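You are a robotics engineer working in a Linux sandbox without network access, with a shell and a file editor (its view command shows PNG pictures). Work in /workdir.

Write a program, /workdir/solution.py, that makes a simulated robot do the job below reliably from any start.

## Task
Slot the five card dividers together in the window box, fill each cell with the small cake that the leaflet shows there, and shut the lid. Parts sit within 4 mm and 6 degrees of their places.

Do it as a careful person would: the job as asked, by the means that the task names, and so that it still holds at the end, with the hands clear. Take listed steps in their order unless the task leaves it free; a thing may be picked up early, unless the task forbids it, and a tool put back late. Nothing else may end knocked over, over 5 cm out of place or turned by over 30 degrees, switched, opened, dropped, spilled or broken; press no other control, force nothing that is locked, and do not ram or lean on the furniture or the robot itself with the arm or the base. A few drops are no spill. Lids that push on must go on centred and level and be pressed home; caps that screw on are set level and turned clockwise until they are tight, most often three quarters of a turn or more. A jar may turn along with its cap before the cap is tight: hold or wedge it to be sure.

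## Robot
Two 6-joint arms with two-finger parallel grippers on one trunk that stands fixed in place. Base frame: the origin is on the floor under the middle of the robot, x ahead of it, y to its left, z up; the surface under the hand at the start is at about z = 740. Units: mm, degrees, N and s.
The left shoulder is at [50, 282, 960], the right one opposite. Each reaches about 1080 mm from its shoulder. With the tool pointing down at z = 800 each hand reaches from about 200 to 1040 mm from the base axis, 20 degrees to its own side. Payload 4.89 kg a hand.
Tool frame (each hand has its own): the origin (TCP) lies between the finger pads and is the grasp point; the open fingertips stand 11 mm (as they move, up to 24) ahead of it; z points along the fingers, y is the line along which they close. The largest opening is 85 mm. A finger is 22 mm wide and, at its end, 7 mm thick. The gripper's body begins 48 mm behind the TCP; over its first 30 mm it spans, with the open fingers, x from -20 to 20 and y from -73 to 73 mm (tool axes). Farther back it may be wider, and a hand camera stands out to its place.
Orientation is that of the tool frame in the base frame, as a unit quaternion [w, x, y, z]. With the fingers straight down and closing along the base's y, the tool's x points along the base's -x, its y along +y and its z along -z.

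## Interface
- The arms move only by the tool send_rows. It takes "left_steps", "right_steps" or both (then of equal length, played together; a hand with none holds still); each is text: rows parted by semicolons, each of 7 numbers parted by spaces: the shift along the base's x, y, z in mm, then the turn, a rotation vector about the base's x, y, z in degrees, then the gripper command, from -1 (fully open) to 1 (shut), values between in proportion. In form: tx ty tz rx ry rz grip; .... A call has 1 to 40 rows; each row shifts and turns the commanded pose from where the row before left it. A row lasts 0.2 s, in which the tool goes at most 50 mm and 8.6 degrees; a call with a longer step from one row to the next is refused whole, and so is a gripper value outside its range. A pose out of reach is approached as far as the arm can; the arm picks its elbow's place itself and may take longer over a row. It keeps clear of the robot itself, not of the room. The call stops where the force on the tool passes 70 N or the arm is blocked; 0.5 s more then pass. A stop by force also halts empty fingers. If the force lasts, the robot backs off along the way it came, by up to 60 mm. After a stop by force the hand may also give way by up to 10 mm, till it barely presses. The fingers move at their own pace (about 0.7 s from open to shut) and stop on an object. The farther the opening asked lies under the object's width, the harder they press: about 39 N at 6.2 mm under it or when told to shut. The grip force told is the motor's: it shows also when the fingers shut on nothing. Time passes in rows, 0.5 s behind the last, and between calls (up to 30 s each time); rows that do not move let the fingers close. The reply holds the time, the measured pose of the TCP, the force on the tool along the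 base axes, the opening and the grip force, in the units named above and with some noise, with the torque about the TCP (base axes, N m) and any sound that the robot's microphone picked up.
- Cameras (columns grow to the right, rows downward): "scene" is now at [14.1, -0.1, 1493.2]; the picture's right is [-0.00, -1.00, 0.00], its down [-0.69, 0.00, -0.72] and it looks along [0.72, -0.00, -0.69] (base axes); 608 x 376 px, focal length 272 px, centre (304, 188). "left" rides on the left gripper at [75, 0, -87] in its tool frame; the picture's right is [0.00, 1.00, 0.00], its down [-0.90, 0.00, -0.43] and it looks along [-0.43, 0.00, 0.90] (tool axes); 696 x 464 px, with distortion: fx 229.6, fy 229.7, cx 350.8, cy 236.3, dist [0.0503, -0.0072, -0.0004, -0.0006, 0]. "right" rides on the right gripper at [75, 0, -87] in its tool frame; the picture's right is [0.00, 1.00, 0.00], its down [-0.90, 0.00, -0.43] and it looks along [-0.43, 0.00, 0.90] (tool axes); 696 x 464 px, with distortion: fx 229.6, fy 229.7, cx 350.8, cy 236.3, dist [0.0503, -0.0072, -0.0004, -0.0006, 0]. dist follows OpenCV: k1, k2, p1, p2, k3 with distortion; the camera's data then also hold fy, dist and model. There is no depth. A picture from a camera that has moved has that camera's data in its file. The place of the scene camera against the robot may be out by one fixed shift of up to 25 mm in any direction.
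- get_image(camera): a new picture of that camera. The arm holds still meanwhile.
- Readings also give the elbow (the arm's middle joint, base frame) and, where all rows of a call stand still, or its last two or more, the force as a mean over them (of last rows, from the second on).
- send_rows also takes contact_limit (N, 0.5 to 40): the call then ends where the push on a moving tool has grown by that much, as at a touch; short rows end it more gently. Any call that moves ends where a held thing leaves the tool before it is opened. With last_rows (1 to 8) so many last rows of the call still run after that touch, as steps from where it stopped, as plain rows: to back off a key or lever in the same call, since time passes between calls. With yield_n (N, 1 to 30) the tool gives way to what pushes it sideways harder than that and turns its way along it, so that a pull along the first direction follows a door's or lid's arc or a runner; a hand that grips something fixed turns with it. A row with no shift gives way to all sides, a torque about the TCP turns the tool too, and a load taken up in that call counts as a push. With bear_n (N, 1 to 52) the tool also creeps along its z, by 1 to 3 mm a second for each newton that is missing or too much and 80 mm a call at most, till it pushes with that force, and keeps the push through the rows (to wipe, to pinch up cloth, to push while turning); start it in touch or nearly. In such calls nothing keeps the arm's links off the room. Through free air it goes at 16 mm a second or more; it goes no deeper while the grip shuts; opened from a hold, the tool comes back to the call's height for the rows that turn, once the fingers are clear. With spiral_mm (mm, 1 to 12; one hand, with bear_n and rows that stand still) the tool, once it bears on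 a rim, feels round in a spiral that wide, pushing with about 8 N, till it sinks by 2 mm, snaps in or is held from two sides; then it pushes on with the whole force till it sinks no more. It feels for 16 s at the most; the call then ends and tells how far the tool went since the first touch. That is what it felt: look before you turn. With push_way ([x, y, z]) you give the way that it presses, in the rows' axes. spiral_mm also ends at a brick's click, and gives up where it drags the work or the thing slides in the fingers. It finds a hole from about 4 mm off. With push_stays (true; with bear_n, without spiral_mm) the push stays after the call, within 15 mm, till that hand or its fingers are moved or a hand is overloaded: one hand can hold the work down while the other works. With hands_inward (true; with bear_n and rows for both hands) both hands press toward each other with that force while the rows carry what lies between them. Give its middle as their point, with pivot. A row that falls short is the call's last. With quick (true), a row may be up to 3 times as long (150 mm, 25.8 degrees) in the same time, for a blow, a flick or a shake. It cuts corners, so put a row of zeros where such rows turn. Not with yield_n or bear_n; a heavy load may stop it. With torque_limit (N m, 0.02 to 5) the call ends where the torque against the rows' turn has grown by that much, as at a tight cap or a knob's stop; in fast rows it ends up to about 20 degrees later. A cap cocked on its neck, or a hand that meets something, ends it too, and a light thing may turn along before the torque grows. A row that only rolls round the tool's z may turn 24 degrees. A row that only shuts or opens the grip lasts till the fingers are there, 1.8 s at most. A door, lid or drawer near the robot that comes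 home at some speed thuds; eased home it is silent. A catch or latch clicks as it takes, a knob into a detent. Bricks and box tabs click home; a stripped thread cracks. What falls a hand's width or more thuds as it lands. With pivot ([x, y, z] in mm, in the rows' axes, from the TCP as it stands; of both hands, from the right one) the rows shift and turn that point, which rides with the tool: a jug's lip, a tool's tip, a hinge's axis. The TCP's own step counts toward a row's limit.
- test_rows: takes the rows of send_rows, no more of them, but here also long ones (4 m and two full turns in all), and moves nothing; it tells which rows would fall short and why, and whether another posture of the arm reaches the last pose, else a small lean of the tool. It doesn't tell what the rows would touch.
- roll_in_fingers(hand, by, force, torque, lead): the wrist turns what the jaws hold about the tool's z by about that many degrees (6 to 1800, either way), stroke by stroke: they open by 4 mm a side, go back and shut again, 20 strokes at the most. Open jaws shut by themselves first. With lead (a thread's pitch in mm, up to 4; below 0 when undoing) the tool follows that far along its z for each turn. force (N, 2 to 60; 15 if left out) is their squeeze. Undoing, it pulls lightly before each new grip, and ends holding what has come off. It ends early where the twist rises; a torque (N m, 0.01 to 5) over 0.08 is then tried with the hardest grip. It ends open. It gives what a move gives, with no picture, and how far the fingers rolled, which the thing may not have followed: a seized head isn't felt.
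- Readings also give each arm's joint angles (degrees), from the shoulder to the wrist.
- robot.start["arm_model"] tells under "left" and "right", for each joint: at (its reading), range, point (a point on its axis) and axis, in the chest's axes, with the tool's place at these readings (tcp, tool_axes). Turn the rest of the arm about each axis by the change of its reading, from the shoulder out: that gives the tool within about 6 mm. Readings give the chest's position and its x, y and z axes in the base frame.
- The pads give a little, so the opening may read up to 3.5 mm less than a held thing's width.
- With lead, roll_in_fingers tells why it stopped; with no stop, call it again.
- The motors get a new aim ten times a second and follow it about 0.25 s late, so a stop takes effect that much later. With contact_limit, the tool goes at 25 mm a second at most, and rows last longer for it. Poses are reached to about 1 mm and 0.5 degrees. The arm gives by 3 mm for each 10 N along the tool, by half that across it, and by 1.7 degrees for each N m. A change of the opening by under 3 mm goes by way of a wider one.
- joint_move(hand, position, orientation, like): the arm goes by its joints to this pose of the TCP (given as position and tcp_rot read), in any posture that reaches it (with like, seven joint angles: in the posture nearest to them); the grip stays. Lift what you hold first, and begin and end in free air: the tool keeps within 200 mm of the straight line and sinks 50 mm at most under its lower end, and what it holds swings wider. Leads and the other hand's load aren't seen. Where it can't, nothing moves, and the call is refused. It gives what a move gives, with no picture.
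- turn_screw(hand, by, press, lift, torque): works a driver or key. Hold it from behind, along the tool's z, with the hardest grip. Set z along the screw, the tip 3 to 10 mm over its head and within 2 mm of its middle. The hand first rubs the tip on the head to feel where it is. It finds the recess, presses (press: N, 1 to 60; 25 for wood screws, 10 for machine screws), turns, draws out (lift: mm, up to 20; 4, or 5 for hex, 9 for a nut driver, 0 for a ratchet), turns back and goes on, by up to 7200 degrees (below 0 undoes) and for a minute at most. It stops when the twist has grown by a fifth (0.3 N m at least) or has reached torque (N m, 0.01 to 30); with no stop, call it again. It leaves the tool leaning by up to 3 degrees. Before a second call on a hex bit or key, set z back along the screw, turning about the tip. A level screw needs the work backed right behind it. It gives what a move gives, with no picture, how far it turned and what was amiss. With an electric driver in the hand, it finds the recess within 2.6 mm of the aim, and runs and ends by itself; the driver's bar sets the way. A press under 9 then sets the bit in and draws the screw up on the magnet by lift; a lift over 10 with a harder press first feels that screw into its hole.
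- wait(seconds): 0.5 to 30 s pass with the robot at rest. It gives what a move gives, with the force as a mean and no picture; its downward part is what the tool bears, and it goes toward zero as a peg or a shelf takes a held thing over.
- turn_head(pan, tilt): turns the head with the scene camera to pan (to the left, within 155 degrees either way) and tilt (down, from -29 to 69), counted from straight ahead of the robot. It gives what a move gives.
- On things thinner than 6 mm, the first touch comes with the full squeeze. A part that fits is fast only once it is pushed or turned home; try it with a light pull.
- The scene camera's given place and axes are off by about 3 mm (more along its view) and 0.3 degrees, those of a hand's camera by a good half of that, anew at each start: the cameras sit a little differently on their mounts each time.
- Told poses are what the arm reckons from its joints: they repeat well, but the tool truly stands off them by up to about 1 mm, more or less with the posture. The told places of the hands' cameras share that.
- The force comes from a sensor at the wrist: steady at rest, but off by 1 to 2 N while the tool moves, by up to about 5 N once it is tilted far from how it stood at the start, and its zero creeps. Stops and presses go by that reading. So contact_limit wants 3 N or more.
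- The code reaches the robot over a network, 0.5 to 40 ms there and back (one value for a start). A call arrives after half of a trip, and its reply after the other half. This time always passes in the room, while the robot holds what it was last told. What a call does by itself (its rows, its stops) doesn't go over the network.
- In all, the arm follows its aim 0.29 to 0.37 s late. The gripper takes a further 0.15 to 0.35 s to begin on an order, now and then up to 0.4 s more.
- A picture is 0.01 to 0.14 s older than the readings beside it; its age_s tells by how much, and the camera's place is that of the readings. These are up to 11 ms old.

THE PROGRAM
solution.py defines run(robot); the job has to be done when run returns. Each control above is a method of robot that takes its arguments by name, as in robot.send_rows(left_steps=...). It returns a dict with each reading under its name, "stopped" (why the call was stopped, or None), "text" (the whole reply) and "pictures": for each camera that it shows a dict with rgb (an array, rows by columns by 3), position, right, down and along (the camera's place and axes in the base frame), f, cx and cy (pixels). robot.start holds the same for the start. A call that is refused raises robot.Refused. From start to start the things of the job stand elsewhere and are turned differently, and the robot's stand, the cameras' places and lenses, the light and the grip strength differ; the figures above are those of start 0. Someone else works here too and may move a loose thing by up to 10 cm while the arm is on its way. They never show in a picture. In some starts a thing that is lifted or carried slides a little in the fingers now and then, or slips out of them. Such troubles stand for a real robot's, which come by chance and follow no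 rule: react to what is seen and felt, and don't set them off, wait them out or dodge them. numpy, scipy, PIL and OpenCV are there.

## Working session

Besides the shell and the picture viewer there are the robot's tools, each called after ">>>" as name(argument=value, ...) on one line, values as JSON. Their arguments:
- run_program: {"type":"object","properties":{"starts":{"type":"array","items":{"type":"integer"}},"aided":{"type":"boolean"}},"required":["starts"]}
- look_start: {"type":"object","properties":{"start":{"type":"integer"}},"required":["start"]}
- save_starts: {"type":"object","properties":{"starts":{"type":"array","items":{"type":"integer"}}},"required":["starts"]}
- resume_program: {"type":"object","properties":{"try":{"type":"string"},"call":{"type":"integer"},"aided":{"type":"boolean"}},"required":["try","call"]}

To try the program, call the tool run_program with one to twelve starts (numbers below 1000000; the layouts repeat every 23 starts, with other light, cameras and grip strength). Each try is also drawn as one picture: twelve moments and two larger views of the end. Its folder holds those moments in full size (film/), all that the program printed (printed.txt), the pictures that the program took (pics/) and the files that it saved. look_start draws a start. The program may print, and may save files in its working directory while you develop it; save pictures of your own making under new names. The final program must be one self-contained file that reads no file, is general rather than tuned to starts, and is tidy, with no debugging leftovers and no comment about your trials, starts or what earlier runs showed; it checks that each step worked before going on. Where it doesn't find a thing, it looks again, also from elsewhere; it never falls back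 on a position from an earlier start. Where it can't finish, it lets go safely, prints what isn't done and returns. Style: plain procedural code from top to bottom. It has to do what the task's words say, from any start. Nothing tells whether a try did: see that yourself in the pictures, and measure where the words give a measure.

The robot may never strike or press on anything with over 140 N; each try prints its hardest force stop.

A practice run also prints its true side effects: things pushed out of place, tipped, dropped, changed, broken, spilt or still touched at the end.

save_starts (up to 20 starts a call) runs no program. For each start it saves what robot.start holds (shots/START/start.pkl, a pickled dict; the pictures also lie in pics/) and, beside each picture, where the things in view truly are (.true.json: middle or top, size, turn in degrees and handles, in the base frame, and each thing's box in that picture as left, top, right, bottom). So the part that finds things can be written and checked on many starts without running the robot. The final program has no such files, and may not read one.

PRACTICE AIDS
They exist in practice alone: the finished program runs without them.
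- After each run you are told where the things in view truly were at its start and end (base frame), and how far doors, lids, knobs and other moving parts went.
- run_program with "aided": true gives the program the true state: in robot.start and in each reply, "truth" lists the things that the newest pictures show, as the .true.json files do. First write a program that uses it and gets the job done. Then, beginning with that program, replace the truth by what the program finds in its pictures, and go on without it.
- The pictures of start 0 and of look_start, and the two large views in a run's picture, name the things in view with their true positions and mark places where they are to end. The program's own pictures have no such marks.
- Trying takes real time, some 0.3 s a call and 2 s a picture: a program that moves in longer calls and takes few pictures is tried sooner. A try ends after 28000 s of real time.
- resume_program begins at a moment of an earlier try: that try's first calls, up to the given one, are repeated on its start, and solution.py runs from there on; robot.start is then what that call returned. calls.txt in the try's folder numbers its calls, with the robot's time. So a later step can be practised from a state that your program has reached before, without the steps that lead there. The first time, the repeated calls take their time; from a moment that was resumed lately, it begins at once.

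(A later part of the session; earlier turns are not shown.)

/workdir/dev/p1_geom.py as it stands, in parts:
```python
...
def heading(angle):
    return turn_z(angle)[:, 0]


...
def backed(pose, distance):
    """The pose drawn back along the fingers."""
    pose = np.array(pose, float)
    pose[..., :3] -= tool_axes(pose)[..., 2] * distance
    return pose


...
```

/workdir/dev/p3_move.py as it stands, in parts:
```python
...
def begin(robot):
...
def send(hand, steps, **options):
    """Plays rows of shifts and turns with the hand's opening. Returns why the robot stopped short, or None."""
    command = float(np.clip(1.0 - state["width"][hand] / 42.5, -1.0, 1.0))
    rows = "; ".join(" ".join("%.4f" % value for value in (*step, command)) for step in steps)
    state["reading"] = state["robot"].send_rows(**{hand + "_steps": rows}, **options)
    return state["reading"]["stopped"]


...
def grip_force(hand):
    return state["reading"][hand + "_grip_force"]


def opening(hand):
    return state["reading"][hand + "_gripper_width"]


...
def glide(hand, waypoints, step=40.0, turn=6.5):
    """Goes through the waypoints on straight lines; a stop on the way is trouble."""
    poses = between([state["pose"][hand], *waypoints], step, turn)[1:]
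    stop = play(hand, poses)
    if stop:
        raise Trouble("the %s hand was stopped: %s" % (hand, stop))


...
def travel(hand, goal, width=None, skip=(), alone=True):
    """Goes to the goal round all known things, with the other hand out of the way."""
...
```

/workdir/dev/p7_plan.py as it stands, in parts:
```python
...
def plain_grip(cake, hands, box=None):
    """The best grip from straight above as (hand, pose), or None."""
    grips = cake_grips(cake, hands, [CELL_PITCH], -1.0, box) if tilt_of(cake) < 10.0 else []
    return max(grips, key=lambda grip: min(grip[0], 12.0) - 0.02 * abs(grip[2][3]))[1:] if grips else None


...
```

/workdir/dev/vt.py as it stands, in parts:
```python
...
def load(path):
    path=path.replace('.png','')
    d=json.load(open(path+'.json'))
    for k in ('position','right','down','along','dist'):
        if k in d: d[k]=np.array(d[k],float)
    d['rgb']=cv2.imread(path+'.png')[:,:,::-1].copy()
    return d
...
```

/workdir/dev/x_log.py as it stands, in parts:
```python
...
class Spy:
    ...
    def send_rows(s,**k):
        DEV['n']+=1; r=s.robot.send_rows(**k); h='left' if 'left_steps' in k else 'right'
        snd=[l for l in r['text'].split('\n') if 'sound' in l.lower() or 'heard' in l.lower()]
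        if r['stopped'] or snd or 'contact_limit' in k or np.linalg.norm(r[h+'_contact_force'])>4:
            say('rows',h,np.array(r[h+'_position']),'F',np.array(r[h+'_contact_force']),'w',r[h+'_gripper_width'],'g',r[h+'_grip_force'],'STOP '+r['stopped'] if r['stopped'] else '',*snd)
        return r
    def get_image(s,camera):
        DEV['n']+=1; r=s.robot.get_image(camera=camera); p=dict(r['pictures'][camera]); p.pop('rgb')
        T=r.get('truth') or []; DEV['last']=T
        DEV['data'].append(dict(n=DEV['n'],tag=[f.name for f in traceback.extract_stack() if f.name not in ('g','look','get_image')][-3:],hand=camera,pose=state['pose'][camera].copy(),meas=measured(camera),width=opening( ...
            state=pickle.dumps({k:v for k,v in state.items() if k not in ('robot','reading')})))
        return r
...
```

```bash
cd /workdir && cat dev/p7_plan.py dev/x_log.py dev/x_t1.py
```

```text
# ---------------------------------------------------------------- planning: cards, box wall and lid

CARD_GRIP_DEPTH, CARD_OPENING = 13.0, 18.0
WALL_GRIP_DEPTH, WALL_OPENING = 12.0, 24.0
LID_OPENING = 70.0
FLIPS = (-360.0, -180.0, 0.0, 180.0, 360.0)


def seat(card, box):
    """The frame of a card that sits in the box."""
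    return np.array([*to_world(box, (card["slot"], 0, 0))[:2], box[2] + (90.0 if card["length"] == SHORT_CARD else 0)])


def pinch(frame, tips, grip, width=CARD_THICK):
    """The tool pose that has its fingertips at that height, across the frame's x; grip is (along, flip, pitch)."""
    along, flip, pitch = grip
    return backed([*to_world(frame, (along, 0.0, tips)), frame[2] + flip, pitch], tip_lead(width))


def card_path(card, frame, grip, twist):
    """Tool poses that bring a held card over the box askew, under the rim, straight, and down to its seat."""
    tips = CARD_HEIGHT - CARD_GRIP_DEPTH
    askew = frame + [0.0, 0.0, twist * (26.0 if card["length"] == SHORT_CARD else 16.0)]
    return [pinch(askew, RIM_Z + 16 + tips, grip), pinch(askew, RIM_Z - 7 + tips, grip),
            pinch(frame, RIM_Z - 7 + tips, grip), pinch(frame, FLOOR_Z + tips, grip)]


def plan_card(card, box, skip=()):
    """The hand, its grip, the card's half turns on the way and the side it goes in askew to; None if there is none."""
    around = obstacles((card, *skip), box)
    inside = obstacles(("box", card, *skip), box) + wall_blocks(box)
    alongs = (-20.0, 20.0) if card["length"] == SHORT_CARD else (0.0,)
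    for lean in (0.0, 8.0, 16.0, 24.0, 30.0):
        for hand in ("right", "left"):
            grips = combinations(alongs, FLIPS[1:4], sorted({-lean, lean}))
            picks = np.array([pinch(card["frame"], BOARD_Z + CARD_HEIGHT - CARD_GRIP_DEPTH, grip) for grip in grips])
            rooms = room_along(hand, np.stack([picks, raised(picks, 25), raised(picks, 60)], 1), CARD_OPENING, around)
            ways = [(room, grip, turn, twist) for room, grip in zip(rooms, grips) if room > 2.0
                    for turn in FLIPS for twist in (-1.0, 1.0)]
            if not ways:
                continue
            paths = np.array([card_path(card, seat(card, box) + [0, 0, turn], grip, twist)
                              for _, grip, turn, twist in ways])
            rooms = np.minimum(room_along(hand, paths, CARD_OPENING, inside), [way[0] for way in ways])
            turning = abs(paths[:, 3, 3]) + np.array([abs(way[1][1]) for way in ways])
            best = np.argmax(np.minimum(rooms, 8.0) - 0.002 * turning)
            if rooms[best] > 2.0:
                return (hand, *ways[best][1:])
    return None


def drag_path(start, goal, wall, grip, count):
    """Tool poses that hold a wall (its frame in the box) while the box slides from start to goal."""
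    boxes = np.linspace(start, goal, count)
    return np.array([pinch([*to_world(box, (*wall[:2], 0))[:2], box[2] + wall[2]], RIM_Z - WALL_GRIP_DEPTH, grip)
                     for box in boxes])


def plan_drag(start, goal, skip=()):
    """The hand, the wall and the grip with which to slide the box to the goal; None if there are none."""
    ways = [((0.0, WALL / 2 - BOX_Y, 0.0), along) for along in (-110.0, -55.0, 0.0, 55.0, 110.0)]
    ways += [((side * (BOX_X - WALL / 2), 0.0, 90.0), along) for side in (-1, 1) for along in (-30.0, 25.0)]
    ways = [(wall, np.array([along, flip, pitch])) for wall, along in ways for flip in FLIPS
            for pitch in (-30.0, -15.0, 0.0, 15.0, 30.0)]
    paths = np.array([drag_path(start, goal, wall, grip, 6) for wall, grip in ways])
    ends = [np.stack([paths[:, end], raised(paths[:, end], 45.0)], 1) for end in (0, -1)]
    effort = [0.15 * abs(grip[2]) + 0.03 * abs(grip[0]) + 0.04 * abs(wall[0]) for wall, grip in ways]
    best = (-1e3, None)
    for hand in SIDE:
        room = room_along(hand, paths, WALL_OPENING, obstacles(("box", "lid", *skip)))
        for box, end in zip((start, goal), ends):
            room = np.minimum(room, room_along(hand, end, WALL_OPENING, obstacles(("box", *skip), box)))
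            far_walls = clearance(hand, raised(end[:, 0], WALL_GRIP_DEPTH + 8.0), WALL_OPENING, wall_blocks(box))
            room = np.minimum(room, np.where(far_walls > 2.0, 1e3, -1.0))
        scores = np.where(room > 3.0, np.minimum(room, 10.0) - effort, -1e3)
        if scores.max() > best[0]:
            best = (scores.max(), (hand, *ways[scores.argmax()]))
    return best[1]


def lid_path(box, grip, angles):
    """Tool poses in which the inner face of the rear finger leads the lid's edge, and later its tip the lid's top."""
    poses = []
    for angle in angles:
        _, y, z = lid_point(0.0, LID_LENGTH, 0.0, angle)
        y += np.interp(angle, (0.0, 20.0, 50.0, 60.0), (4.0, 10.0, 10.0, 0.0)) - LID_OPENING / 2
        z += np.interp(angle, (0.0, 10.0, 20.0, 50.0, 60.0), (1.0, 0.0, -4.0, -5.0, -13.0))
        poses.append(pinch([*to_world(box, (0, y, 0))[:2], box[2]], z, grip, LID_OPENING))
    return np.array(poses)


def plan_lid(box, skip=()):
    """The hand and the grip with which to lead the lid shut; None if there are none."""
    grips = combinations((0.0, -50.0, 50.0, -100.0, 100.0), FLIPS, (0.0, -12.0, 12.0, -24.0, 24.0))
    paths = np.array([lid_path(box, grip, (LID_OPEN + 8, 110.0, 90.0, 60.0, 30.0, 0.0)) for grip in grips])
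    paths = np.concatenate([paths, raised(paths[:, [0, -1]], 30.0)], 1)
    effort, best = 0.3 * abs(grips[:, 2]) + 0.03 * abs(grips[:, 0]) + 0.002 * abs(paths[:, 0, 3]), (-1e3, None)
    for hand in SIDE:
        room = room_along(hand, paths, LID_OPENING, obstacles(("box", "lid", *skip), box))
        scores = np.where(room > 3.0, -effort, -1e3)
        if scores.max() > best[0]:
            best = (scores.max(), (hand, grips[scores.argmax()]))
    return best[1]


# ---------------------------------------------------------------- planning: cakes

CAKE_OPENING, CAKE_HOLD, CAKE_WIDTH, CELL_OPENING = 58.0, 36.5, 40.0, 44.0
CELLS = combinations((-120.0, -60.0, 0.0, 60.0, 120.0), (31.0, -31.0), [FLOOR_Z + CAKE_HEIGHT / 2])
PITCHES, CELL_PITCH = np.arange(-69.0, 43.0, 5.0), 6.0
LEANING, ON_ITS_SIDE = 23.0, 76.0


def cake_poses(middles, turns, beyond):
    """Tool poses for each middle and each (yaw, pitch), with the fingertips so far beyond the middle."""
    poses = [[*middle, *turn] for middle in middles for turn in turns]
    return backed(poses, tip_lead(CAKE_WIDTH) - beyond)


def cake_room(hand, poses, blocks):
    """The clearance for gripping or letting go of a cake at each pose, with the ways there and away."""
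    paths = np.stack([poses, backed(poses, 30.0), backed(poses, 70.0), raised(poses, 40.0)], 1)
    return room_along(hand, paths, (CAKE_OPENING,) * 3 + (CAKE_WIDTH,), blocks)


def cake_grips(cake, hands, pitches, beyond, box=None, square=True):
    """The possible grips as (clearance, hand, pose); with square, the fingers close square to a toppled cake's axis."""
    yaws = np.arange(-210.0, 211.0, 15.0)
    if square and 10.0 < tilt_of(cake) < 170.0:
        yaws = np.degrees(np.arctan2(cake["axis"][1], cake["axis"][0])) + np.array(FLIPS)
    poses, blocks = cake_poses([cake["middle"]], combinations(yaws, pitches), beyond), obstacles((cake,), box)
    return [(room, hand, pose) for hand in hands for room, pose in zip(cake_room(hand, poses, blocks), poses)
            if room > 2.0]


def plain_grip(cake, hands, box=None):
    """The best grip from straight above as (hand, pose), or None."""
    grips = cake_grips(cake, hands, [CELL_PITCH], -1.0, box) if tilt_of(cake) < 10.0 else []
    return max(grips, key=lambda grip: min(grip[0], 12.0) - 0.02 * abs(grip[2][3]))[1:] if grips else None


def cell_pose(hand, cell, box, yaw=None):
    """The pose in which the hand has a cake in a cell, its fingers in two corners; None if it cannot."""
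    yaws = box[2] + np.arange(-405.0, 406.0, 90.0)
    if yaw is not None:
        return cake_poses([to_world(box, CELLS[cell])], [(yaws[abs(yaws - yaw).argmin()], CELL_PITCH)], -1.0)[0]
    poses = cake_poses([to_world(box, CELLS[cell])], combinations(yaws, [CELL_PITCH]), -1.0)
    room = room_along(hand, np.stack([poses, raised(poses, 30.0), raised(poses, 60.0)], 1), CELL_OPENING,
                      lid_blocks(box, state["lid"]))
    x, y, _ = CELLS[cell]
    at_guide = (abs(x) > 100.0) & (x * y * np.sin(np.radians(2.0 * (yaws - box[2]))) > 0.0)
    scores = np.where(room > 3.0, np.minimum(room, 12.0) - 15.0 * at_guide - 0.01 * abs(yaws), -1e3)
    return poses[scores.argmax()] if scores.max() > -1e3 else None


def cell_hands(cell, box):
    return [hand for hand in SIDE if cell_pose(hand, cell, box) is not None]


def reaches(hand, places, height, spare=12.0):
    """Whether the hand gets over these level places, pointing down."""
    flat = np.reshape(places, (-1, 2))
    poses = np.column_stack([flat, np.full(len(flat), height), np.zeros((len(flat), 2))])
    return (arm_shape(hand, poses)["spare"] > spare).reshape(np.shape(places)[:-1])


def rack_points():
    return np.vstack([to_world(card["frame"], combinations(np.linspace(-1, 1, 7) * card["length"] / 2, [0], [0]))
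                      for card in state["cards"]])[:, :2]


def free_spots(cake, boxes):
    """Flat places to set a cake down on, clear of the box in each of its frames, with the room round each."""
    half_x, half_y = state["board_half"]
    local = combinations(np.arange(25.0 - half_x, half_x, 22.0), np.arange(-half_y - 140, half_y + 140, 22.0), [0])
    spots = to_world(state["board"], local)
    from_edge = outside(local[:, :2], (-half_x, -half_y), (half_x, half_y))
    spots[:, 2] = np.where(from_edge < 0.0, BOARD_Z, TABLE_Z)
    room = np.linalg.norm(spots[:, None, :2] - rack_points(), axis=-1).min(1) + 5.0
    boxes = np.atleast_2d(boxes)
    room = np.minimum(room, outside(into_frames(boxes, spots), (-BOX_X, -BOX_Y), (BOX_X, BOX_Y)).min(0))
    room = np.minimum(room, outside(into_frames(boxes[[0, -1]], spots), (-BOX_X, 0), (BOX_X, 140.0)).min(0))
    for other in state["cakes"]:
        if other is not cake and other["where"] == "table":
            room = np.minimum(room, np.linalg.norm(spots[:, :2] - other["middle"][:2], axis=1) - 10.0)
    good = (room > 50.0) & ((from_edge < -24.0) | (from_edge > 36.0)) & (abs(spots[:, 1]) < 490.0)
    return spots[good], room[good]


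def rest_height(tilt):
    """How high a cake's middle is when it touches the ground tipped by so much."""
    height, radius = np.array(SHAPES["yam"])[:, :2].T
    return float(np.max((CAKE_HEIGHT / 2 - height) * np.cos(np.radians(tilt)) + radius * np.sin(np.radians(tilt))))


def turned_pitches(cake, pose, tilt):
    """The pitches at which a cake gripped in this pose comes to the given tilt."""
    toward = cake["axis"] @ heading(pose[3])
    senses = (-1.0, 1.0) if tilt_of(cake) > 170.0 else (1.0 if toward >= 0.0 else -1.0,)
    pitches = [pose[4] + sense * (tilt_of(cake) - tilt) for sense in senses]
    return [pitch for pitch in pitches if PITCHES.min() - 1.0 <= pitch <= PITCHES.max() + 1.0]


def next_tilts(cake):
    """The tilts to which one grip can bring a cake on its way to upright, the best first."""
    tilt = tilt_of(cake)
    return (0.0,) if tilt < 40.0 else (0.0, 12.0) if tilt < 112.0 else (ON_ITS_SIDE, ON_ITS_SIDE + 5.0)


def plan_drop(cake, hand, grip, pitch, tilt, boxes, fetchers):
    """Where the hand can set down a cake that it took in the grip, so that it can be dealt with from there."""
    spots, room = free_spots(cake, boxes)
    served = [reaches(fetcher, spots[:, :2], 860.0) for fetcher in SIDE]
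    wanted = np.any([near for fetcher, near in zip(SIDE, served) if fetcher in fetchers], 0)
    scores = np.minimum(room, 75.0 if tilt < 40 else 130.0) + 30.0 * np.sum(served, 0) * (tilt < 40)
    scores -= 0.04 * np.linalg.norm(spots - cake["middle"], axis=1) + 0.05 * abs(spots[:, 0] - 720.0)
    spots = spots[np.argsort(-scores)[wanted[np.argsort(-scores)]]] + UP * rest_height(tilt)
    turns = combinations(grip[3] + np.arange(-360.0, 360.0, 20.0), [pitch])
    axis, offset = (cake["axis"], cake["middle"] - grip[:3]) @ tool_axes(grip)
    blocks = obstacles((cake,))
    for first in range(0, len(spots), 25):
        poses = np.array([[*spot, *turn] for spot in spots[first:first + 25] for turn in turns])
        middles = poses[:, :3].copy()
        poses[:, :3] -= tool_axes(poses) @ offset
        rooms = cake_room(hand, poses, blocks)
        order = np.argsort(0.002 * np.arange(len(poses)) + 0.005 * abs(poses[:, 3] - grip[3]) - np.minimum(rooms, 7.0))
        for index in order[rooms[order] > 2.0][:8]:
            placed = dict(cake, middle=middles[index], axis=tool_axes(poses[index]) @ axis if tilt > 40 else UP)
            if can_go_on(cake, placed, boxes[-1], fetchers):
                return poses[index]
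    return None


def can_go_on(cake, placed, box, fetchers):
    """Whether a cake, once set down so, can be fetched or stood up."""
    cakes = state["cakes"]
    state["cakes"] = [other for other in cakes if other is not cake]
    if tilt_of(placed) < 10.0:
        good = plain_grip(placed, fetchers, box) is not None
    else:
        grips = cake_grips(placed, SIDE, PITCHES[::2], 6.0, box)
        goal = next_tilts(placed)[0]
        good = sum(len(turned_pitches(placed, pose, goal)) for room, _, pose in grips if room > 3.0) > 1
    state["cakes"] = cakes
    return good


def plan_shift(cake, boxes, fetchers):
    """The hand, the grip and the pose to let go in, which move a cake to a free place and turn it toward upright."""
    tilt = tilt_of(cake)
    beyond = 2.0 if tilt < 40.0 else 6.0
    for goal, square in [(goal, True) for goal in (*next_tilts(cake), tilt)] + [(tilt, False)]:
        grips = cake_grips(cake, SIDE, PITCHES, beyond, square=square)
        ways = [(min(room, 7.0) - 0.002 * ((pose[4] + 8) ** 2 + (pitch + 8) ** 2) - 0.004 * abs(pose[3]), hand, pose,
                 pitch) for room, hand, pose in grips for pitch in turned_pitches(cake, pose, goal)]
        tried = set()
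        for _, hand, pose, pitch in sorted(ways, key=lambda way: -way[0]):
            if (hand, round(pitch / 12.0)) not in tried and len(tried) < 8:
                tried.add((hand, round(pitch / 12.0)))
                drop = plan_drop(cake, hand, pose, pitch, goal, boxes, fetchers)
                if drop is not None:
                    return hand, pose, drop
    return None


# ---------------------------------------------------------------- planning: where the box is best worked on

def box_candidates():
    """Frames on the board and clear of the rack in which the arms reach the whole box, with a cost for each."""
    start, (half_x, half_y) = state["box"], state["board_half"]
    local = combinations(np.arange(40.0 - half_x, half_x - 40, 15.0), np.arange(-half_y, half_y, 15.0), [0])
    frames = np.array([start] + [[x, y, start[2] + turn] for x, y, _ in to_world(state["board"], local)
                                 for turn in np.arange(-100.0, 101.0, 10.0)])
    feet = out_of_frames(frames, combinations((-100, 100), (-45, 45))).reshape(-1, 2)
    feet = into_frames(state["board"][None], feet).reshape(len(frames), -1, 2)
    frames = frames[outside(feet, -state["board_half"], state["board_half"]).max(1) < 0.0]
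    cells = np.array([reaches(hand, out_of_frames(frames, CELLS), 860.0) for hand in SIDE])
    frames, cells = frames[cells.any(0).all(1)], cells[:, cells.any(0).all(1)]
    shift = np.linalg.norm(frames[:, :2] - start[:2], axis=1) + 2.0 * abs(frames[:, 2] - start[2])
    costs = 0.003 * shift + 0.6 * (shift > 0.0)
    for card in [card for card in state["cards"] if card["where"] == "rack"]:
        places = out_of_frames(frames, [(card["slot"], 0.0)])[:, 0]
        yaws, needed = frames[:, 2] + seat(card, np.zeros(3))[2], np.full(len(frames), 1e4)
        for pitch in (24.0, -24.0, 16.0, -16.0, 8.0, -8.0, 0.0):
            poses = np.column_stack([places, np.full(len(frames), 850.0), yaws, np.full(len(frames), pitch)])
            needed[arm_shape("right", poses)["spare"] > 30.0] = abs(pitch)
        shaded = outside(into_frames(frames, [card["frame"]])[:, 0], (-BOX_X, 0), (BOX_X, 140.0)) < 40.0
        costs += 0.008 * needed + 1e3 * shaded
    return frames[costs < 50.0], cells[:, costs < 50.0], costs[costs < 50.0]


def swept(frames, points):
    """How near the box comes to each point (columns) as it slides to each frame (rows)."""
    return np.min([outside(into_frames(state["box"] + part * (frames - state["box"]), points), (-BOX_X, -BOX_Y),
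                           (BOX_X, BOX_Y)) for part in np.linspace(0.0, 1.0, 11)], 0)


def workable(box):
    """Whether the cards, the cakes and the lid could all be handled with the box in this frame."""
    return (all(cell_hands(cell, box) for cell in range(len(CELLS))) and plan_lid(box, state["cakes"])
            and all(plan_card(card, box, state["cakes"]) for card in state["cards"] if card["where"] == "rack"))


def plan_box():
    """The frame to work on the box in and the cakes to clear away first, with the least extra handling; or None."""
    frames, cells, costs = box_candidates()
    cakes = [cake for cake in state["cakes"] if cake["where"] == "table"]
    places = np.reshape([cake["middle"][:2] for cake in cakes], (-1, 2))
    now = state["box"][None]
    near_rack = swept(frames, rack_points())
    costs += 1e3 * (near_rack < np.minimum(14.0, swept(now, rack_points()) - 1.0)).any(1)
    shaded = outside(into_frames(frames, places), (-BOX_X, BOX_Y), (BOX_X, 140.0)) < 25.0
    blocking = (swept(frames, places) < np.minimum(40.0, swept(now, places) - 1.0)) | shaded
    for index, cake in enumerate(cakes):
        if not cake_grips(cake, SIDE, PITCHES[::2], 2.0):
            costs += 1e3 * blocking[:, index]
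        if tilt_of(cake) < 10.0:
            own = [cell for cell, kind in enumerate(state["kinds"]) if kind == cake["kind"]]
            near = np.array([reaches(hand, cake["middle"][:2], 860.0) for hand in SIDE])
            direct = cells[near][:, :, own].any(0).mean(1) if own else 1.0
            costs += np.where(blocking[:, index], 1.2, 1.0 - direct)
    for index in [index for index in np.argsort(costs)[:400] if costs[index] < 500.0][::3][:40]:
        box, first = frames[index], [cake for cake, flag in zip(cakes, blocking[index]) if flag]
        if workable(box) and (np.allclose(box, state["box"]) or plan_drag(state["box"], box, first)):
            return box, first
    return None
# development-only logging (wraps the program's functions)
import sys, json, pickle, time, traceback
np.set_printoptions(suppress=True, precision=1, linewidth=220)
DEV={'truth':{}, 'data':[], 'n':0, 'depth':0, 't0':time.time(), 'last':[]}
def say(*a): print('%4d %5.0f'%(DEV['n'],time.time()-DEV['t0']),' '*DEV['depth'],*a,file=DEV['log'])
def brief(x):
    if isinstance(x,dict) and 'middle' in x: return '<%s %s t%.0f q%.2f %s>'%(x['kind'],x['middle'],tilt_of(x),x.get('quality',0),x['where'])
    if isinstance(x,dict) and 'slot' in x: return '<card %d %s %s>'%(x['slot'],x['frame'],x['where'])
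    if isinstance(x,dict): return '<view>'
    if isinstance(x,(list,tuple)): return '['+', '.join(brief(y) for y in x)+']'
    if isinstance(x,np.ndarray) and x.size>8: return 'arr%s'%(x.shape,)
    if isinstance(x,(float,np.floating)): return '%.2f'%x
    return str(x)
def true_near(p,names=None,r=40):
    T=[t for t in DEV['last'] if (names is None or any(n in t['name'] for n in names)) and np.linalg.norm(np.array(t['centre'][:2])-p[:2])<r]
    return ' '.join('TRUE(%s %s yaw%d t%d)'%(t['name'][:5],np.array(t['centre']),t['yaw'],t['tilt']) for t in T)
def traced(name,result=True,args=True,extra=None):
    f=globals()[name]
    def g(*a,**k):
        if args: say(name,*[brief(x) for x in a])
        DEV['depth']+=1
        try: r=f(*a,**k)
        finally: DEV['depth']-=1
        if result: say('=',name,brief(r),extra(a,r) if extra else '')
        return r
    globals()[name]=g
class Spy:
    def __init__(s,robot): s.robot=robot; s.start=robot.start; s.Refused=robot.Refused
    def send_rows(s,**k):
        DEV['n']+=1; r=s.robot.send_rows(**k); h='left' if 'left_steps' in k else 'right'
        snd=[l for l in r['text'].split('\n') if 'sound' in l.lower() or 'heard' in l.lower()]
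        if r['stopped'] or snd or 'contact_limit' in k or np.linalg.norm(r[h+'_contact_force'])>4:
            say('rows',h,np.array(r[h+'_position']),'F',np.array(r[h+'_contact_force']),'w',r[h+'_gripper_width'],'g',r[h+'_grip_force'],'STOP '+r['stopped'] if r['stopped'] else '',*snd)
        return r
    def get_image(s,camera):
        DEV['n']+=1; r=s.robot.get_image(camera=camera); p=dict(r['pictures'][camera]); p.pop('rgb')
        T=r.get('truth') or []; DEV['last']=T
        DEV['data'].append(dict(n=DEV['n'],tag=[f.name for f in traceback.extract_stack() if f.name not in ('g','look','get_image')][-3:],hand=camera,pose=state['pose'][camera].copy(),meas=measured(camera),width=opening(camera),cam=p,truth=T,
            state=pickle.dumps({k:v for k,v in state.items() if k not in ('robot','reading')})))
        return r
for n in ('take_cake','put_cake','shift_cake','lower_cake','fill_cell','drag_box','take_card','lower_card','shut_lid','free_hand','look_round'): traced(n,False)
for n in ('plan_shift','plan_card','plan_drag','plan_lid','plan_box'): traced(n,True,False) if n in ('plan_shift','plan_box') else None
traced('inspect',True,False,lambda a,r:brief(a[0])+true_near(a[0]['middle'],KINDS))
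traced('follow_cake',True,False,lambda a,r:brief(a[0])+true_near(a[0]['middle'],KINDS))
traced('lift_cake',True,False,lambda a,r:'w %.1f g %.1f'%(opening(a[1]),grip_force(a[1])))
traced('note_cakes',True,False,lambda a,r:'\n'+'\n'.join('            '+brief(c) for c in state['cakes']))
traced('read_leaflet',True,False,lambda a,r:' '.join(k[:3] for k in state['kinds']))
_ff=fit_frame
def fit_frame(views,pairs,guess,spread,turn):
    f,q=_ff(views,pairs,guess,spread,turn)
    say('fit_frame',len(views),f,'moved',f-guess,'q%.2f'%q,true_near(f,('box','divider'),12 if len(pairs)<150 else 30) if len(views)==1 else ''); return f,q
_fl=fit_level
def fit_level(views,cake,spread=0.0):
    r=_fl(views,cake,spread)
    if cake['where'] in ('hand','cell'): say('fit_level',brief(r),'moved',r['middle']-cake['middle'],'inbox',to_frame(state['box'],r['middle']),true_near(r['middle'],KINDS,20))
    return r
_run=run
def run(robot):
    DEV['log']=open('log.txt','w',buffering=1)
    real=sys.stdout
    class Tee:
        def write(s,t):
            real.write(t)
            if t.strip(): say('PRINT',t)
        def flush(s): real.flush()
    sys.stdout=Tee()
    try: _run(Spy(robot))
    except Exception: say(traceback.format_exc()); raise
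    finally:
        sys.stdout=real; pickle.dump(DEV['data'],open('data.pkl','wb'))
import sys
def run(robot):
    sys.stdout=open('log.txt','w',buffering=1)
    def rows(w,n=1,dz=0.0):
        return robot.send_rows(left_steps='; '.join('%.3f 0 0 0 0 0 %.4f'%(dz*(-1)**i,1-w/42.5) for i in range(n)))
    # rows that really move, so that the call does not wait for the fingers
    t0=robot.start['time_s']; out=[]
    for k in range(6):
        r=rows(36.5,1,0.6*(-1)**k)
        out.append('%.1fs w%.1f g%.1f%s'%(r['time_s']-t0,r['left_gripper_width'],r['left_grip_force'],' STOP' if r['stopped'] else ''))
    print(' | '.join(out))
    for trial in range(14):
        t0=rows(58,1)['time_s']; out=[]
        for k in range(5):
            r=rows(36.5,1+trial%4 if k==0 else 1,0.6*(-1)**k)
            out.append('%.1fs w%.1f g%.1f%s'%(r['time_s']-t0,r['left_gripper_width'],r['left_grip_force'],' STOP' if r['stopped'] else ''))
        print(' | '.join(out))
```

```bash
cd /workdir && ls runs; for d in runs/01[6-9]* runs/02*; do echo == $d; cat $d/log.txt 2>/dev/null | cut -c1-220 | head -24; done
```

```text
003_start1
004_start9
005_start9
006_start9
007_start9
008_start19
009_start19
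010_start15
010_start17
010_start5
011_start9
013_start23
013_start24
013_start29
013_start30
013_start37
013_start43
013_start45
014_start55
015_start55
016_start55
017_start55
018_start55
== runs/016_start55
grip 429.2 [661.9, -131.1, 794.7] F [0.7, -0.2, -0.2] w 33.1 g 19.7 
time_s: 429.2
left_position: [661.9, -131.1, 794.7]
left_tcp_rot: [0.05, -0.001, 0.999, -0.003]
left_contact_force: [0.7, -0.2, -0.2]
left_mean force: [0.71, 0.03, 0.34]
left_wrist_torque: [0.03, 0.1, 0.0]
left_gripper_width: 33.1
left_grip_force: 19.7
left_joint angles: [33.9, 53.5, 0.0, 64.8, 123.2, 92.9, 33.9]
left_elbow: [340.0, 224.1, 1212.7]
right_position: [449.8, -319.7, 1060.0]
right_tcp_rot: [0.0, -0.002, 1.0, 0.0]
right_contact_force: [-0.3, 0.2, -0.1]
right_mean force: [-0.27, 0.06, 0.12]
right_wrist_torque: [-0.04, -0.03, -0.01]
right_gripper_width: 43.9
right_grip_force: 0.1
right_joint angles: [-5.0, -14.4, 0.0, 114.7, 100.2, 90.0, -5.2]
right_elbow: [-45.0, -403.9, 1372.1]
left joints allow a turn about the tool's z of: [210.0, -140.0]
chest position: [-0.2, -0.2, 960.0]
chest axes: [[1.0, 0.0, 0.0], [0.0, 1.0, 0.0], [0.0, 0.0, 1.0]]
head pan, tilt: [-4.7, 45.0]
== runs/017_start55
36.5 1 0.02 2.2s w33.1 g19.7 | 3.0s w37.2 g3.7 STOP | 3.9s w36.8 g1.1 | 4.7s w36.8 g1.8 | 5.5s w36.8 g1.7
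36.5 2 0.02 1.4s w36.8 g1.2 | 2.3s w37.2 g1.3 | 3.1s w37.2 g1.5 | 3.9s w37.2 g0.6 | 4.8s w37.2 g1.3
36.5 3 0.02 3.3s w37.2 g1.0 STOP | 4.1s w37.2 g0.7 | 5.0s w37.2 g1.1 | 5.8s w37.2 g1.1 | 6.6s w37.2 g0.9
36.5 4 0.02 2.0s w36.4 g1.1 | 2.9s w36.4 g1.0 | 3.7s w36.4 g1.0 | 4.5s w36.4 g1.2 | 5.4s w36.4 g1.5
36.5 5 0.02 2.1s w36.8 g0.6 | 2.9s w36.8 g1.2 | 3.7s w36.8 g1.0 | 4.6s w36.8 g0.9 | 5.4s w36.8 g1.1
36.5 6 0.02 2.2s w37.2 g1.2 | 3.0s w37.2 g1.0 | 3.9s w37.2 g1.3 | 4.7s w37.2 g0.7 | 5.6s w37.2 g0.9
36.5 1 0 2.1s w36.8 g1.1 STOP | 3.0s w36.8 g1.1 | 3.8s w36.8 g0.7 | 4.6s w36.8 g1.0 | 5.5s w36.8 g0.7
36.5 1 0 1.3s w36.8 g1.1 | 2.1s w37.2 g1.2 | 2.9s w37.2 g0.9 | 3.8s w37.2 g1.1 | 4.6s w37.2 g0.4
36.5 1 0 2.1s w36.8 g0.9 STOP | 3.0s w36.8 g1.1 | 3.8s w36.8 g1.2 | 4.6s w36.8 g0.9 | 5.5s w36.8 g1.2
36.5 1 0 1.3s w36.8 g1.0 | 2.1s w36.8 g1.3 | 2.9s w36.8 g1.3 | 3.8s w36.8 g0.6 | 4.6s w36.8 g1.3
35 1 0 1.2s w35.6 g2.2 | 2.0s w35.6 g1.7 | 2.9s w35.6 g1.5 | 3.7s w35.6 g2.0 | 4.6s w35.6 g1.4
35 1 0 1.2s w36.0 g1.6 | 2.4s w38.4 g0.0 STOP | 3.2s w35.6 g1.3 | 4.0s w36.0 g1.7 | 4.9s w36.0 g1.2
33 1 0 1.5s w34.1 g3.1 | 2.3s w34.1 g3.1 | 3.1s w34.1 g3.3 | 4.0s w34.1 g3.2 | 4.8s w34.1 g2.9
33 2 0.02 2.8s w34.5 g2.6 STOP | 3.6s w34.5 g3.1 | 4.5s w34.5 g3.0 | 5.3s w34.5 g2.4 | 6.2s w34.5 g2.3
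33 4 0.02 2.0s w34.5 g2.8 | 2.9s w34.5 g3.1 | 3.7s w34.5 g2.3 | 4.6s w34.5 g3.2 | 5.4s w34.5 g3.2
== runs/018_start55
2.2s w33.1 g19.9 | 3.0s w37.2 g4.0 STOP | 3.9s w36.8 g1.4 | 4.7s w36.8 g1.6 | 5.5s w36.8 g1.6 | 6.4s w36.8 g1.9
1.3s w37.2 g1.3 | 2.1s w37.2 g1.4 | 2.9s w37.2 g1.3 | 3.8s w37.2 g1.4 | 4.6s w37.2 g0.8
2.2s w36.0 g15.2 | 3.3s w37.6 g1.2 STOP | 4.1s w37.2 g0.9 | 4.9s w37.2 g0.7 | 5.8s w37.2 g0.9
1.9s w36.8 g1.3 | 2.7s w36.8 g1.0 | 3.5s w36.8 g1.1 | 4.4s w36.8 g1.3 | 5.2s w36.8 g1.2
1.8s w36.8 g1.2 | 2.6s w36.8 g0.3 | 3.5s w36.8 g1.2 | 4.3s w36.8 g1.0 | 5.2s w36.8 g1.0
2.0s w46.4 g3.4 | 2.8s w37.2 g1.6 STOP | 3.6s w36.8 g0.7 | 4.4s w36.8 g1.0 | 5.3s w36.8 g1.0
2.5s w37.6 g3.6 STOP | 3.3s w36.8 g1.0 | 4.2s w36.8 g1.2 | 5.0s w36.8 g0.7 | 5.8s w36.8 g1.0
1.8s w37.2 g1.3 | 2.7s w37.2 g0.4 | 3.5s w37.2 g0.5 | 4.4s w37.2 g1.4 | 5.2s w37.2 g0.5
2.2s w31.2 g0.1 STOP | 3.0s w36.8 g0.9 | 3.9s w36.4 g0.7 | 4.7s w36.4 g0.3 | 5.6s w36.4 g1.1
1.4s w36.8 g1.1 | 2.3s w36.8 g0.5 | 3.1s w36.8 g1.0 | 4.0s w36.8 g0.2 | 4.8s w36.8 g0.7
1.5s w36.8 g0.2 | 2.3s w36.8 g0.7 | 3.2s w36.8 g0.6 | 4.0s w36.8 g0.2 | 4.8s w36.8 g0.7
2.4s w37.6 g0.4 STOP | 3.3s w37.2 g0.6 | 4.1s w37.2 g0.7 | 5.0s w37.2 g0.8 | 5.8s w37.2 g0.3
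1.8s w36.4 g0.9 | 2.6s w36.4 g1.0 | 3.5s w36.4 g0.9 | 4.3s w36.4 g1.0 | 5.1s w36.4 g0.0
1.4s w36.8 g0.2 | 2.3s w36.8 g0.0 | 3.1s w36.8 g0.6 | 4.0s w36.8 g0.5 | 4.8s w36.8 g0.3
1.5s w36.8 g0.5 | 2.3s w36.8 g0.9 | 3.2s w36.8 g0.8 | 4.0s w36.8 g0.0 | 4.8s w36.8 g0.4
== runs/02*
```

```bash
cd /workdir && grep -n "lift_cake\|left the" runs/015_start55/log.txt | cut -c1-200; sed -n 250,262p runs/015_start55/calls.txt | cut -c1-250; cat dev/p6_cakes.py | head -40
```

```text
23:  56    70    = lift_cake None w 37.2 g 1.9
80: 180   236    = lift_cake None w 37.6 g 2.4
91: 195   255    = lift_cake None w 37.2 g 2.0
102: 209   272     rows left [727.2  87.  794.6] F [ 1.  -0.1  0.7] w 37.2 g 2.9 STOP stopped in row 1 (left hand): the held thing left the tool; the commanded pose is now the measured one
103: 211   274    = lift_cake None w 37.2 g 2.0
114: 227   295    = lift_cake None w 37.6 g 2.0
125: 243   316    = lift_cake None w 37.2 g 2.2
136: 258   334     rows left [ 662.6 -130.7  798.2] F [0.8 0.9 5. ] w 37.2 g 4.0 STOP stopped in row 2 (left hand): the held thing left the tool; the commanded pose is now the measured one
138: 258   334  PRINT the left hand was stopped: stopped in row 2 (left hand): the held thing left the tool; the commanded pose is now the measured one
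160: 291   370    = lift_cake None w 36.8 g 1.2
171: 306   387    = lift_cake None w 37.6 g 2.5
182: 321   404    = lift_cake None w 37.2 g 1.9
193: 337   423    = lift_cake None w 37.2 g 2.5
220: 373   468    = lift_cake None w 37.2 g 2.0
231: 387   486     rows left [651.3 117.3 794.3] F [ 0.8  0.4 -0.4] w 37.6 g 2.4 STOP stopped in row 1 (left hand): the held thing left the tool; the commanded pose is now the measured one
232: 389   488    = lift_cake None w 37.6 g 2.4
250 421.9 s send_rows
251 421.9 s get_image
252 424.1 s send_rows
253 424.2 s get_image
254 425.7 s send_rows
255 425.7 s get_image
256 427.0 s send_rows
257 429.2 s send_rows
258 430.0 s send_rows
259 431.9 s send_rows
260 433.5 s send_rows
261 434.7 s send_rows
262 436.6 s send_rows


# ---------------------------------------------------------------- finding the cakes

CUP = ((0.0, 17.0, 0), (18.0, 22.2, 0))
SHAPES = {  # height over the base, radius, and whether the stretch below has the cake's own colour
    "steamed": CUP + ((18, 20.5, 0), (27, 20.5, 1), (33, 18.5, 1), (36, 14, 1), (36.1, 5, 1), (37, 0, 0)),
    "sesame": CUP + ((18, 19.5, 0), (25, 18.6, 1), (31, 15.4, 1), (36, 10.5, 1), (37.5, 6, 1), (38, 0, 1)),
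    "coconut": CUP + ((18, 20, 0), (22, 20, 1), (29, 17.5, 1), (32.5, 16, 1), (38, 12, 0)),
    "chocolate": CUP + ((18, 20, 0), (22, 20.5, 1), (30, 18.5, 1), (35, 14.5, 1), (37.5, 6, 1), (38, 0, 1)),
    "yam": CUP + ((18, 18.5, 0), (32, 20, 1), (35, 18, 1), (36.5, 8, 1), (38, 7, 0))}
RING = np.stack([np.cos(np.arange(24) * np.pi / 12), np.sin(np.arange(24) * np.pi / 12), np.zeros(24)], 1)
PATCH, PATCH_PITCH = 128, 0.6
UP = np.array([0.0, 0.0, 1.0])


def cross_axes(axis):
    """Rows: two unit vectors square to the axis, and the axis."""
    first = np.cross(axis, (1.0, 0.0, 0.0) if abs(axis[0]) < 0.8 else UP)
    first /= np.linalg.norm(first)
    return np.array([first, np.cross(axis, first), axis])


def leaned(lean):
    """The upward axis, tipped by the length of lean (degrees) toward its direction."""
    return Rotation.from_rotvec((-lean[1], lean[0], 0.0), degrees=True).apply(UP)


def tilt_of(cake):
    return float(np.degrees(np.arccos(np.clip(cake["axis"][2], -1.0, 1.0))))


def screens(but):
    """The things that can hide a cake whose middle is at but."""
    blocks = [thing for thing in obstacles(("table", "box", "lid"))[2:] if np.linalg.norm(thing[0] - but) > 15.0]
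    blocks += [(middle, axes, half + 1.0) for middle, axes, half in wall_blocks(state["box"])]
    for card in state["cards"]:
        if card["where"] == "box":
            blocks.append(block(seat(card, state["box"]), (0, 0, FLOOR_Z + 14), (card["length"] / 2, 2.5, 15)))
    return blocks
```

```bash
cd /workdir && cat > dev/x_t1.py <<'EOF'
import sys, time
def run(robot):
    sys.stdout=open('log.txt','w',buffering=1)
    sgn=[1]
    def rows(w,n=1):
        sgn[0]*=-1
        return robot.send_rows(left_steps='; '.join('0 0 0 0 0 0 %.4f'%(1-w/42.5) for i in range(n)), right_steps='; '.join('0 0 %.1f 0 0 0 %.4f'%(8*sgn[0],1-44/42.5) for i in range(n)))
    t0=robot.start['time_s']
    r=rows(36.5)
    print('%.2fs w%.1f g%.1f'%(r['time_s']-t0,r['left_gripper_width'],r['left_grip_force']), r['stopped'])
    r=robot.test_rows(left_steps='0 0 1 0 0 0 0.14')
    print(list(r.keys())); print(r['text'])
    for k in range(6):
        r=robot.wait(seconds=0.5)
        print('%.2fs w%.1f g%.1f'%(r['time_s']-t0,r['left_gripper_width'],r['left_grip_force']), r['stopped'])
    r=robot.get_image(camera='left'); print(list(r.keys()), r['text'])
EOF
cp dev/x_t1.py solution.py
```

```text
(no output)
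```

>>> resume_program(try="015_start55", call=256, aided=true)

```text
start 55: the program ran to its end; ended at 435 s after 9 calls; force stops 0; side effects: kue putu1 broken; kue putu1 is still touched; picture: runs/019_start55/film.png
truly, at the start (base frame, mm): window box middle [866.0, -20.0, 775.0], turned -90.0 degrees; long divider middle [788.0, -210.0, 766.0], turned 0.0 degrees; short divider middle [713.0, -248.0, 766.0], turned 0.0 degrees; short divider middle [713.0, -286.0, 766.0], turned 0.0 degrees; short divider middle [713.0, -324.0, 766.0], turned 0.0 degrees; short divider middle [713.0, -362.0, 766.0], turned 0.0 degrees; steamed cake middle [681.0, 308.0, 771.0], turned 154.0 degrees; steamed cake middle [637.0, 7.0, 771.0], turned -41.0 degrees; sesame ball middle [882.0, -434.0, 759.0], turned -140.0 degrees; sesame ball middle [729.0, 87.0, 771.0], turned 53.0 degrees; coconut cake middle [940.0, 317.0, 771.0], turned -136.0 degrees; coconut cake middle [665.0, -131.0, 771.0], turned -25.0 degrees; chocolate cake middle [673.0, 204.0, 771.0], turned -104.0 degrees; chocolate cake middle [758.0, 183.0, 771.0], turned 166.0 degrees; yam cake middle [917.0, -270.0, 771.0], turned 8.0 degrees; yam cake middle [742.0, -77.0, 771.0], turned 164.0 degrees
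truly, at the end (base frame, mm): window box middle [814.0, -4.0, 775.0], turned -110.0 degrees; long divider middle [814.0, -4.0, 769.0], turned 70.0 degrees; short divider middle [844.0, 80.0, 769.0], turned -21.0 degrees; short divider middle [804.0, -32.0, 769.0], turned -20.0 degrees; steamed cake middle [826.0, 120.0, 774.0], turned -16.0 degrees; sesame ball middle [806.0, 64.0, 774.0], turned -115.0 degrees; coconut cake middle [843.0, -14.0, 774.0], turned -111.0 degrees; coconut cake middle [665.0, -131.0, 771.0], turned -25.0 degrees; chocolate cake middle [673.0, 204.0, 771.0], turned -104.0 degrees; chocolate cake middle [758.0, 183.0, 771.0], turned 166.0 degrees; yam cake middle [917.0, -270.0, 771.0], turned 8.0 degrees; yam cake middle [656.0, 118.0, 771.0], turned 165.0 degrees; small cake board middle [788.0, -20.0, 751.0], turned -90.0 degrees; window box lid middle [916.0, -40.0, 861.0], turned to 127.7 degrees (shut 0.0, open 125.0)
truly, parts that move: window box lid turns from 0 (shut) to 125 (open) degrees: 127.7 at the start, 127.7 to 127.7 on the way, 127.7 at the end
```

```bash
cd /workdir && cat runs/019_start55/log.txt | cut -c1-400; cat runs/019_start55/calls.txt | tail -12
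```

```text
1.40s w38.0 g2.2 None
['stopped', 'text', 'every row is in reach', 'truth', 'pictures']
every row is in reach
2.50s w50.8 g0.6 None
3.60s w30.8 g12.9 None
4.60s w37.2 g0.5 None
5.60s w37.2 g1.3 None
6.70s w37.2 g0.2 None
7.70s w37.2 g0.9 None
['stopped', 'text', 'taken', 'truth', 'pictures'] taken
254 425.7 s send_rows
255 425.7 s get_image
256 427.0 s send_rows
257 428.4 s send_rows
258 428.5 s test_rows
259 429.5 s wait
260 430.6 s wait
261 431.6 s wait
262 432.6 s wait
263 433.7 s wait
264 434.7 s wait
265 434.8 s get_image
```

```bash
cd /workdir && cat dev/build.py && python3 -c "
import json;d=json.load(open('shots/9/pics/'+sorted(f for f in __import__('os').listdir('shots/9/pics') if 'scene.true' in f)[0]));print(json.dumps(d)[:1500])" ; grep -n "def ground" -A8 dev/p*.py
```

```text
import sys,glob
parts=sorted(glob.glob('/workdir/dev/p[0-9]*.py'))
args=sys.argv[1:]
s=''.join(open(p).read() for p in parts)
for a in args: s+='\n\n'+open('/workdir/dev/'+a).read()
open('/workdir/solution.py','w').write(s)
compile(s,'solution.py','exec')
{"time_s": 0.0, "things": [{"name": "window box", "centre": [866.0, -20.0, 775.0], "size": [305.0, 127.0, 46.0], "yaw": -90.0, "tilt": 0, "foot_top_z": [752.0, 798.0], "box": [273, 157, 347, 184]}, {"name": "long divider", "centre": [788.0, -210.0, 766.0], "size": [298.0, 3.0, 28.0], "yaw": 0.0, "tilt": 0, "foot_top_z": [752.0, 780.0], "box": [350, 160, 361, 214]}, {"name": "short divider", "centre": [713.0, -248.0, 766.0], "size": [120.0, 3.0, 28.0], "yaw": 0.0, "tilt": 0, "foot_top_z": [752.0, 780.0], "box": [364, 184, 371, 211]}, {"name": "short divider", "centre": [713.0, -286.0, 766.0], "size": [120.0, 3.0, 28.0], "yaw": 0.0, "tilt": 0, "foot_top_z": [752.0, 780.0], "box": [373, 184, 381, 211]}, {"name": "short divider",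 "centre": [713.0, -324.0, 766.0], "size": [120.0, 3.0, 28.0], "yaw": 0.0, "tilt": 0, "foot_top_z": [752.0, 780.0], "box": [383, 185, 391, 211]}, {"name": "short divider", "centre": [713.0, -362.0, 766.0], "size": [120.0, 3.0, 28.0], "yaw": 0.0, "tilt": 0, "foot_top_z": [752.0, 780.0], "box": [392, 185, 402, 211]}, {"name": "steamed cake", "centre": [681.0, 308.0, 771.0], "size": [43.0, 43.0, 38.0], "yaw": 154.0, "tilt": 0, "foot_top_z": [752.0, 790.0], "box": [219, 194, 231, 207]}, {"name": "steamed cake", "centre": [637.0, 7.0, 771.0], "size": [43.0, 43.0, 38.0], "yaw": -41.0, "tilt": 0, "foot_top_z": [752.0, 790.0], "box": [297, 204, 308, 217]}, {"name": "sesame ball", "centre": [882.0, -434.0, 759.0], "size": [43.0, 43.0, 38.0], "yaw": -140.0, "tilt":
dev/p6_cakes.py:140:def ground(point):
dev/p6_cakes.py-141-    """The height of the board or the table under a point."""
dev/p6_cakes.py-142-    return BOARD_Z if np.all(abs(to_frame(state["board"], point)[:2]) < state["board_half"]) else TABLE_Z
dev/p6_cakes.py-143-
dev/p6_cakes.py-144-
dev/p6_cakes.py-145-def peaks(values, points, least, apart):
dev/p6_cakes.py-146-    """The raster points at which the values peak, the highest first."""
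dev/p6_cakes.py-147-    tops = np.argwhere((values == ndimage.maximum_filter(values, 9)) & (values > least))
dev/p6_cakes.py-148-    found = []
```

```bash
cd /workdir && cat > dev/x_grip.py <<'EOF'
import sys, time
ASKED=(40.5,39.5,38.0,36.5,34.0)
def run(robot):
    sys.stdout=open('log.txt','w',buffering=1)
    rng=np.random.default_rng(1)
    begin(robot)
    T=robot.start['truth']
    b=[t for t in T if t['name']=='window box'][0]
    state['box']=np.array([*b['centre'][:2],b['yaw']])
    seen={}
    for t in T:
        for k in KINDS:
            if t['name'].startswith(k): seen[(k,*t['centre'])]=dict(kind=k,middle=np.array(t['centre'],float),axis=UP,where='table',tilt=t['tilt'])
    state['cakes']=list(seen.values())
    for i,cake in enumerate(state['cakes']):
        g=plain_grip(cake,SIDE)
        if g is None or cake['tilt']>5: print('skip',cake['kind']); continue
        hand,grip=g
        asked=ASKED[(i+int(b['centre'][0]))%len(ASKED)]
        print('==',i,cake['kind'],hand,asked)
        travel(hand,backed(grip,70),58.0)
        glide(hand,[grip],12.0)
        for rep in range(8):
            t0=state['reading']['time_s']; out=[]
            state['width'][hand]=asked
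            for k in range(4):
                stop=send(hand,np.zeros((1,6)))
                out.append('%.1f w%.1f g%.1f%s'%(state['reading']['time_s']-t0,opening(hand),grip_force(hand),' S' if stop else ''))
            print(' | '.join(out))
            state['width'][hand]=58.0
            send(hand,np.zeros((1,6)))
            glide(hand,[grip+np.append(rng.uniform(-1.2,1.2)*heading(grip[3]+90),(0,0))])
            time.sleep(rng.uniform(0,0.1))
        glide(hand,[backed(grip,70)],14.0)
EOF
python3 dev/build.py x_grip.py
```

```text
(no output)
```

>>> run_program(starts=[9], aided=true)

```text
start 9: the program ran to its end; ended at 594 s after 515 calls; force stops 0; side effects: kue onde0 broken; kue onde1 broken; picture: runs/020_start9/film.png
truly, at the start (base frame, mm): window box middle [866.0, -20.0, 775.0], turned -90.0 degrees; long divider middle [788.0, -210.0, 766.0], turned 0.0 degrees; short divider middle [713.0, -248.0, 766.0], turned 0.0 degrees; short divider middle [713.0, -286.0, 766.0], turned 0.0 degrees; short divider middle [713.0, -324.0, 766.0], turned 0.0 degrees; short divider middle [713.0, -362.0, 766.0], turned 0.0 degrees; steamed cake middle [681.0, 308.0, 771.0], turned 154.0 degrees; steamed cake middle [637.0, 7.0, 771.0], turned -41.0 degrees; sesame ball middle [882.0, -434.0, 759.0], turned -140.0 degrees; sesame ball middle [729.0, 87.0, 771.0], turned 53.0 degrees; coconut cake middle [940.0, 317.0, 771.0], turned -136.0 degrees; coconut cake middle [665.0, -131.0, 771.0], turned -25.0 degrees; chocolate cake middle [673.0, 204.0, 771.0], turned -104.0 degrees; chocolate cake middle [758.0, 183.0, 771.0], turned 166.0 degrees; yam cake middle [917.0, -270.0, 771.0], turned 8.0 degrees; yam cake middle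 [742.0, -77.0, 771.0], turned 164.0 degrees
truly, at the end (base frame, mm): window box middle [866.0, -20.0, 775.0], turned -90.0 degrees; long divider middle [788.0, -210.0, 766.0], turned 0.0 degrees; short divider middle [713.0, -248.0, 766.0], turned 0.0 degrees; short divider middle [713.0, -286.0, 766.0], turned 0.0 degrees; short divider middle [713.0, -324.0, 766.0], turned 0.0 degrees; short divider middle [713.0, -362.0, 766.0], turned 0.0 degrees; steamed cake middle [681.0, 307.0, 771.0], turned 152.0 degrees; steamed cake middle [637.0, 5.0, 771.0], turned -38.0 degrees; sesame ball middle [882.0, -433.0, 759.0], turned -144.0 degrees; sesame ball middle [730.0, 86.0, 771.0], turned 56.0 degrees; coconut cake middle [940.0, 316.0, 771.0], turned -136.0 degrees; coconut cake middle [665.0, -132.0, 771.0], turned -27.0 degrees; chocolate cake middle [674.0, 205.0, 771.0], turned -101.0 degrees; chocolate cake middle [759.0, 183.0, 771.0], turned 169.0 degrees; yam cake middle [918.0, -271.0, 771.0], turned 12.0 degrees; yam cake middle [743.0, -79.0, 771.0], turned 168.0 degrees
```

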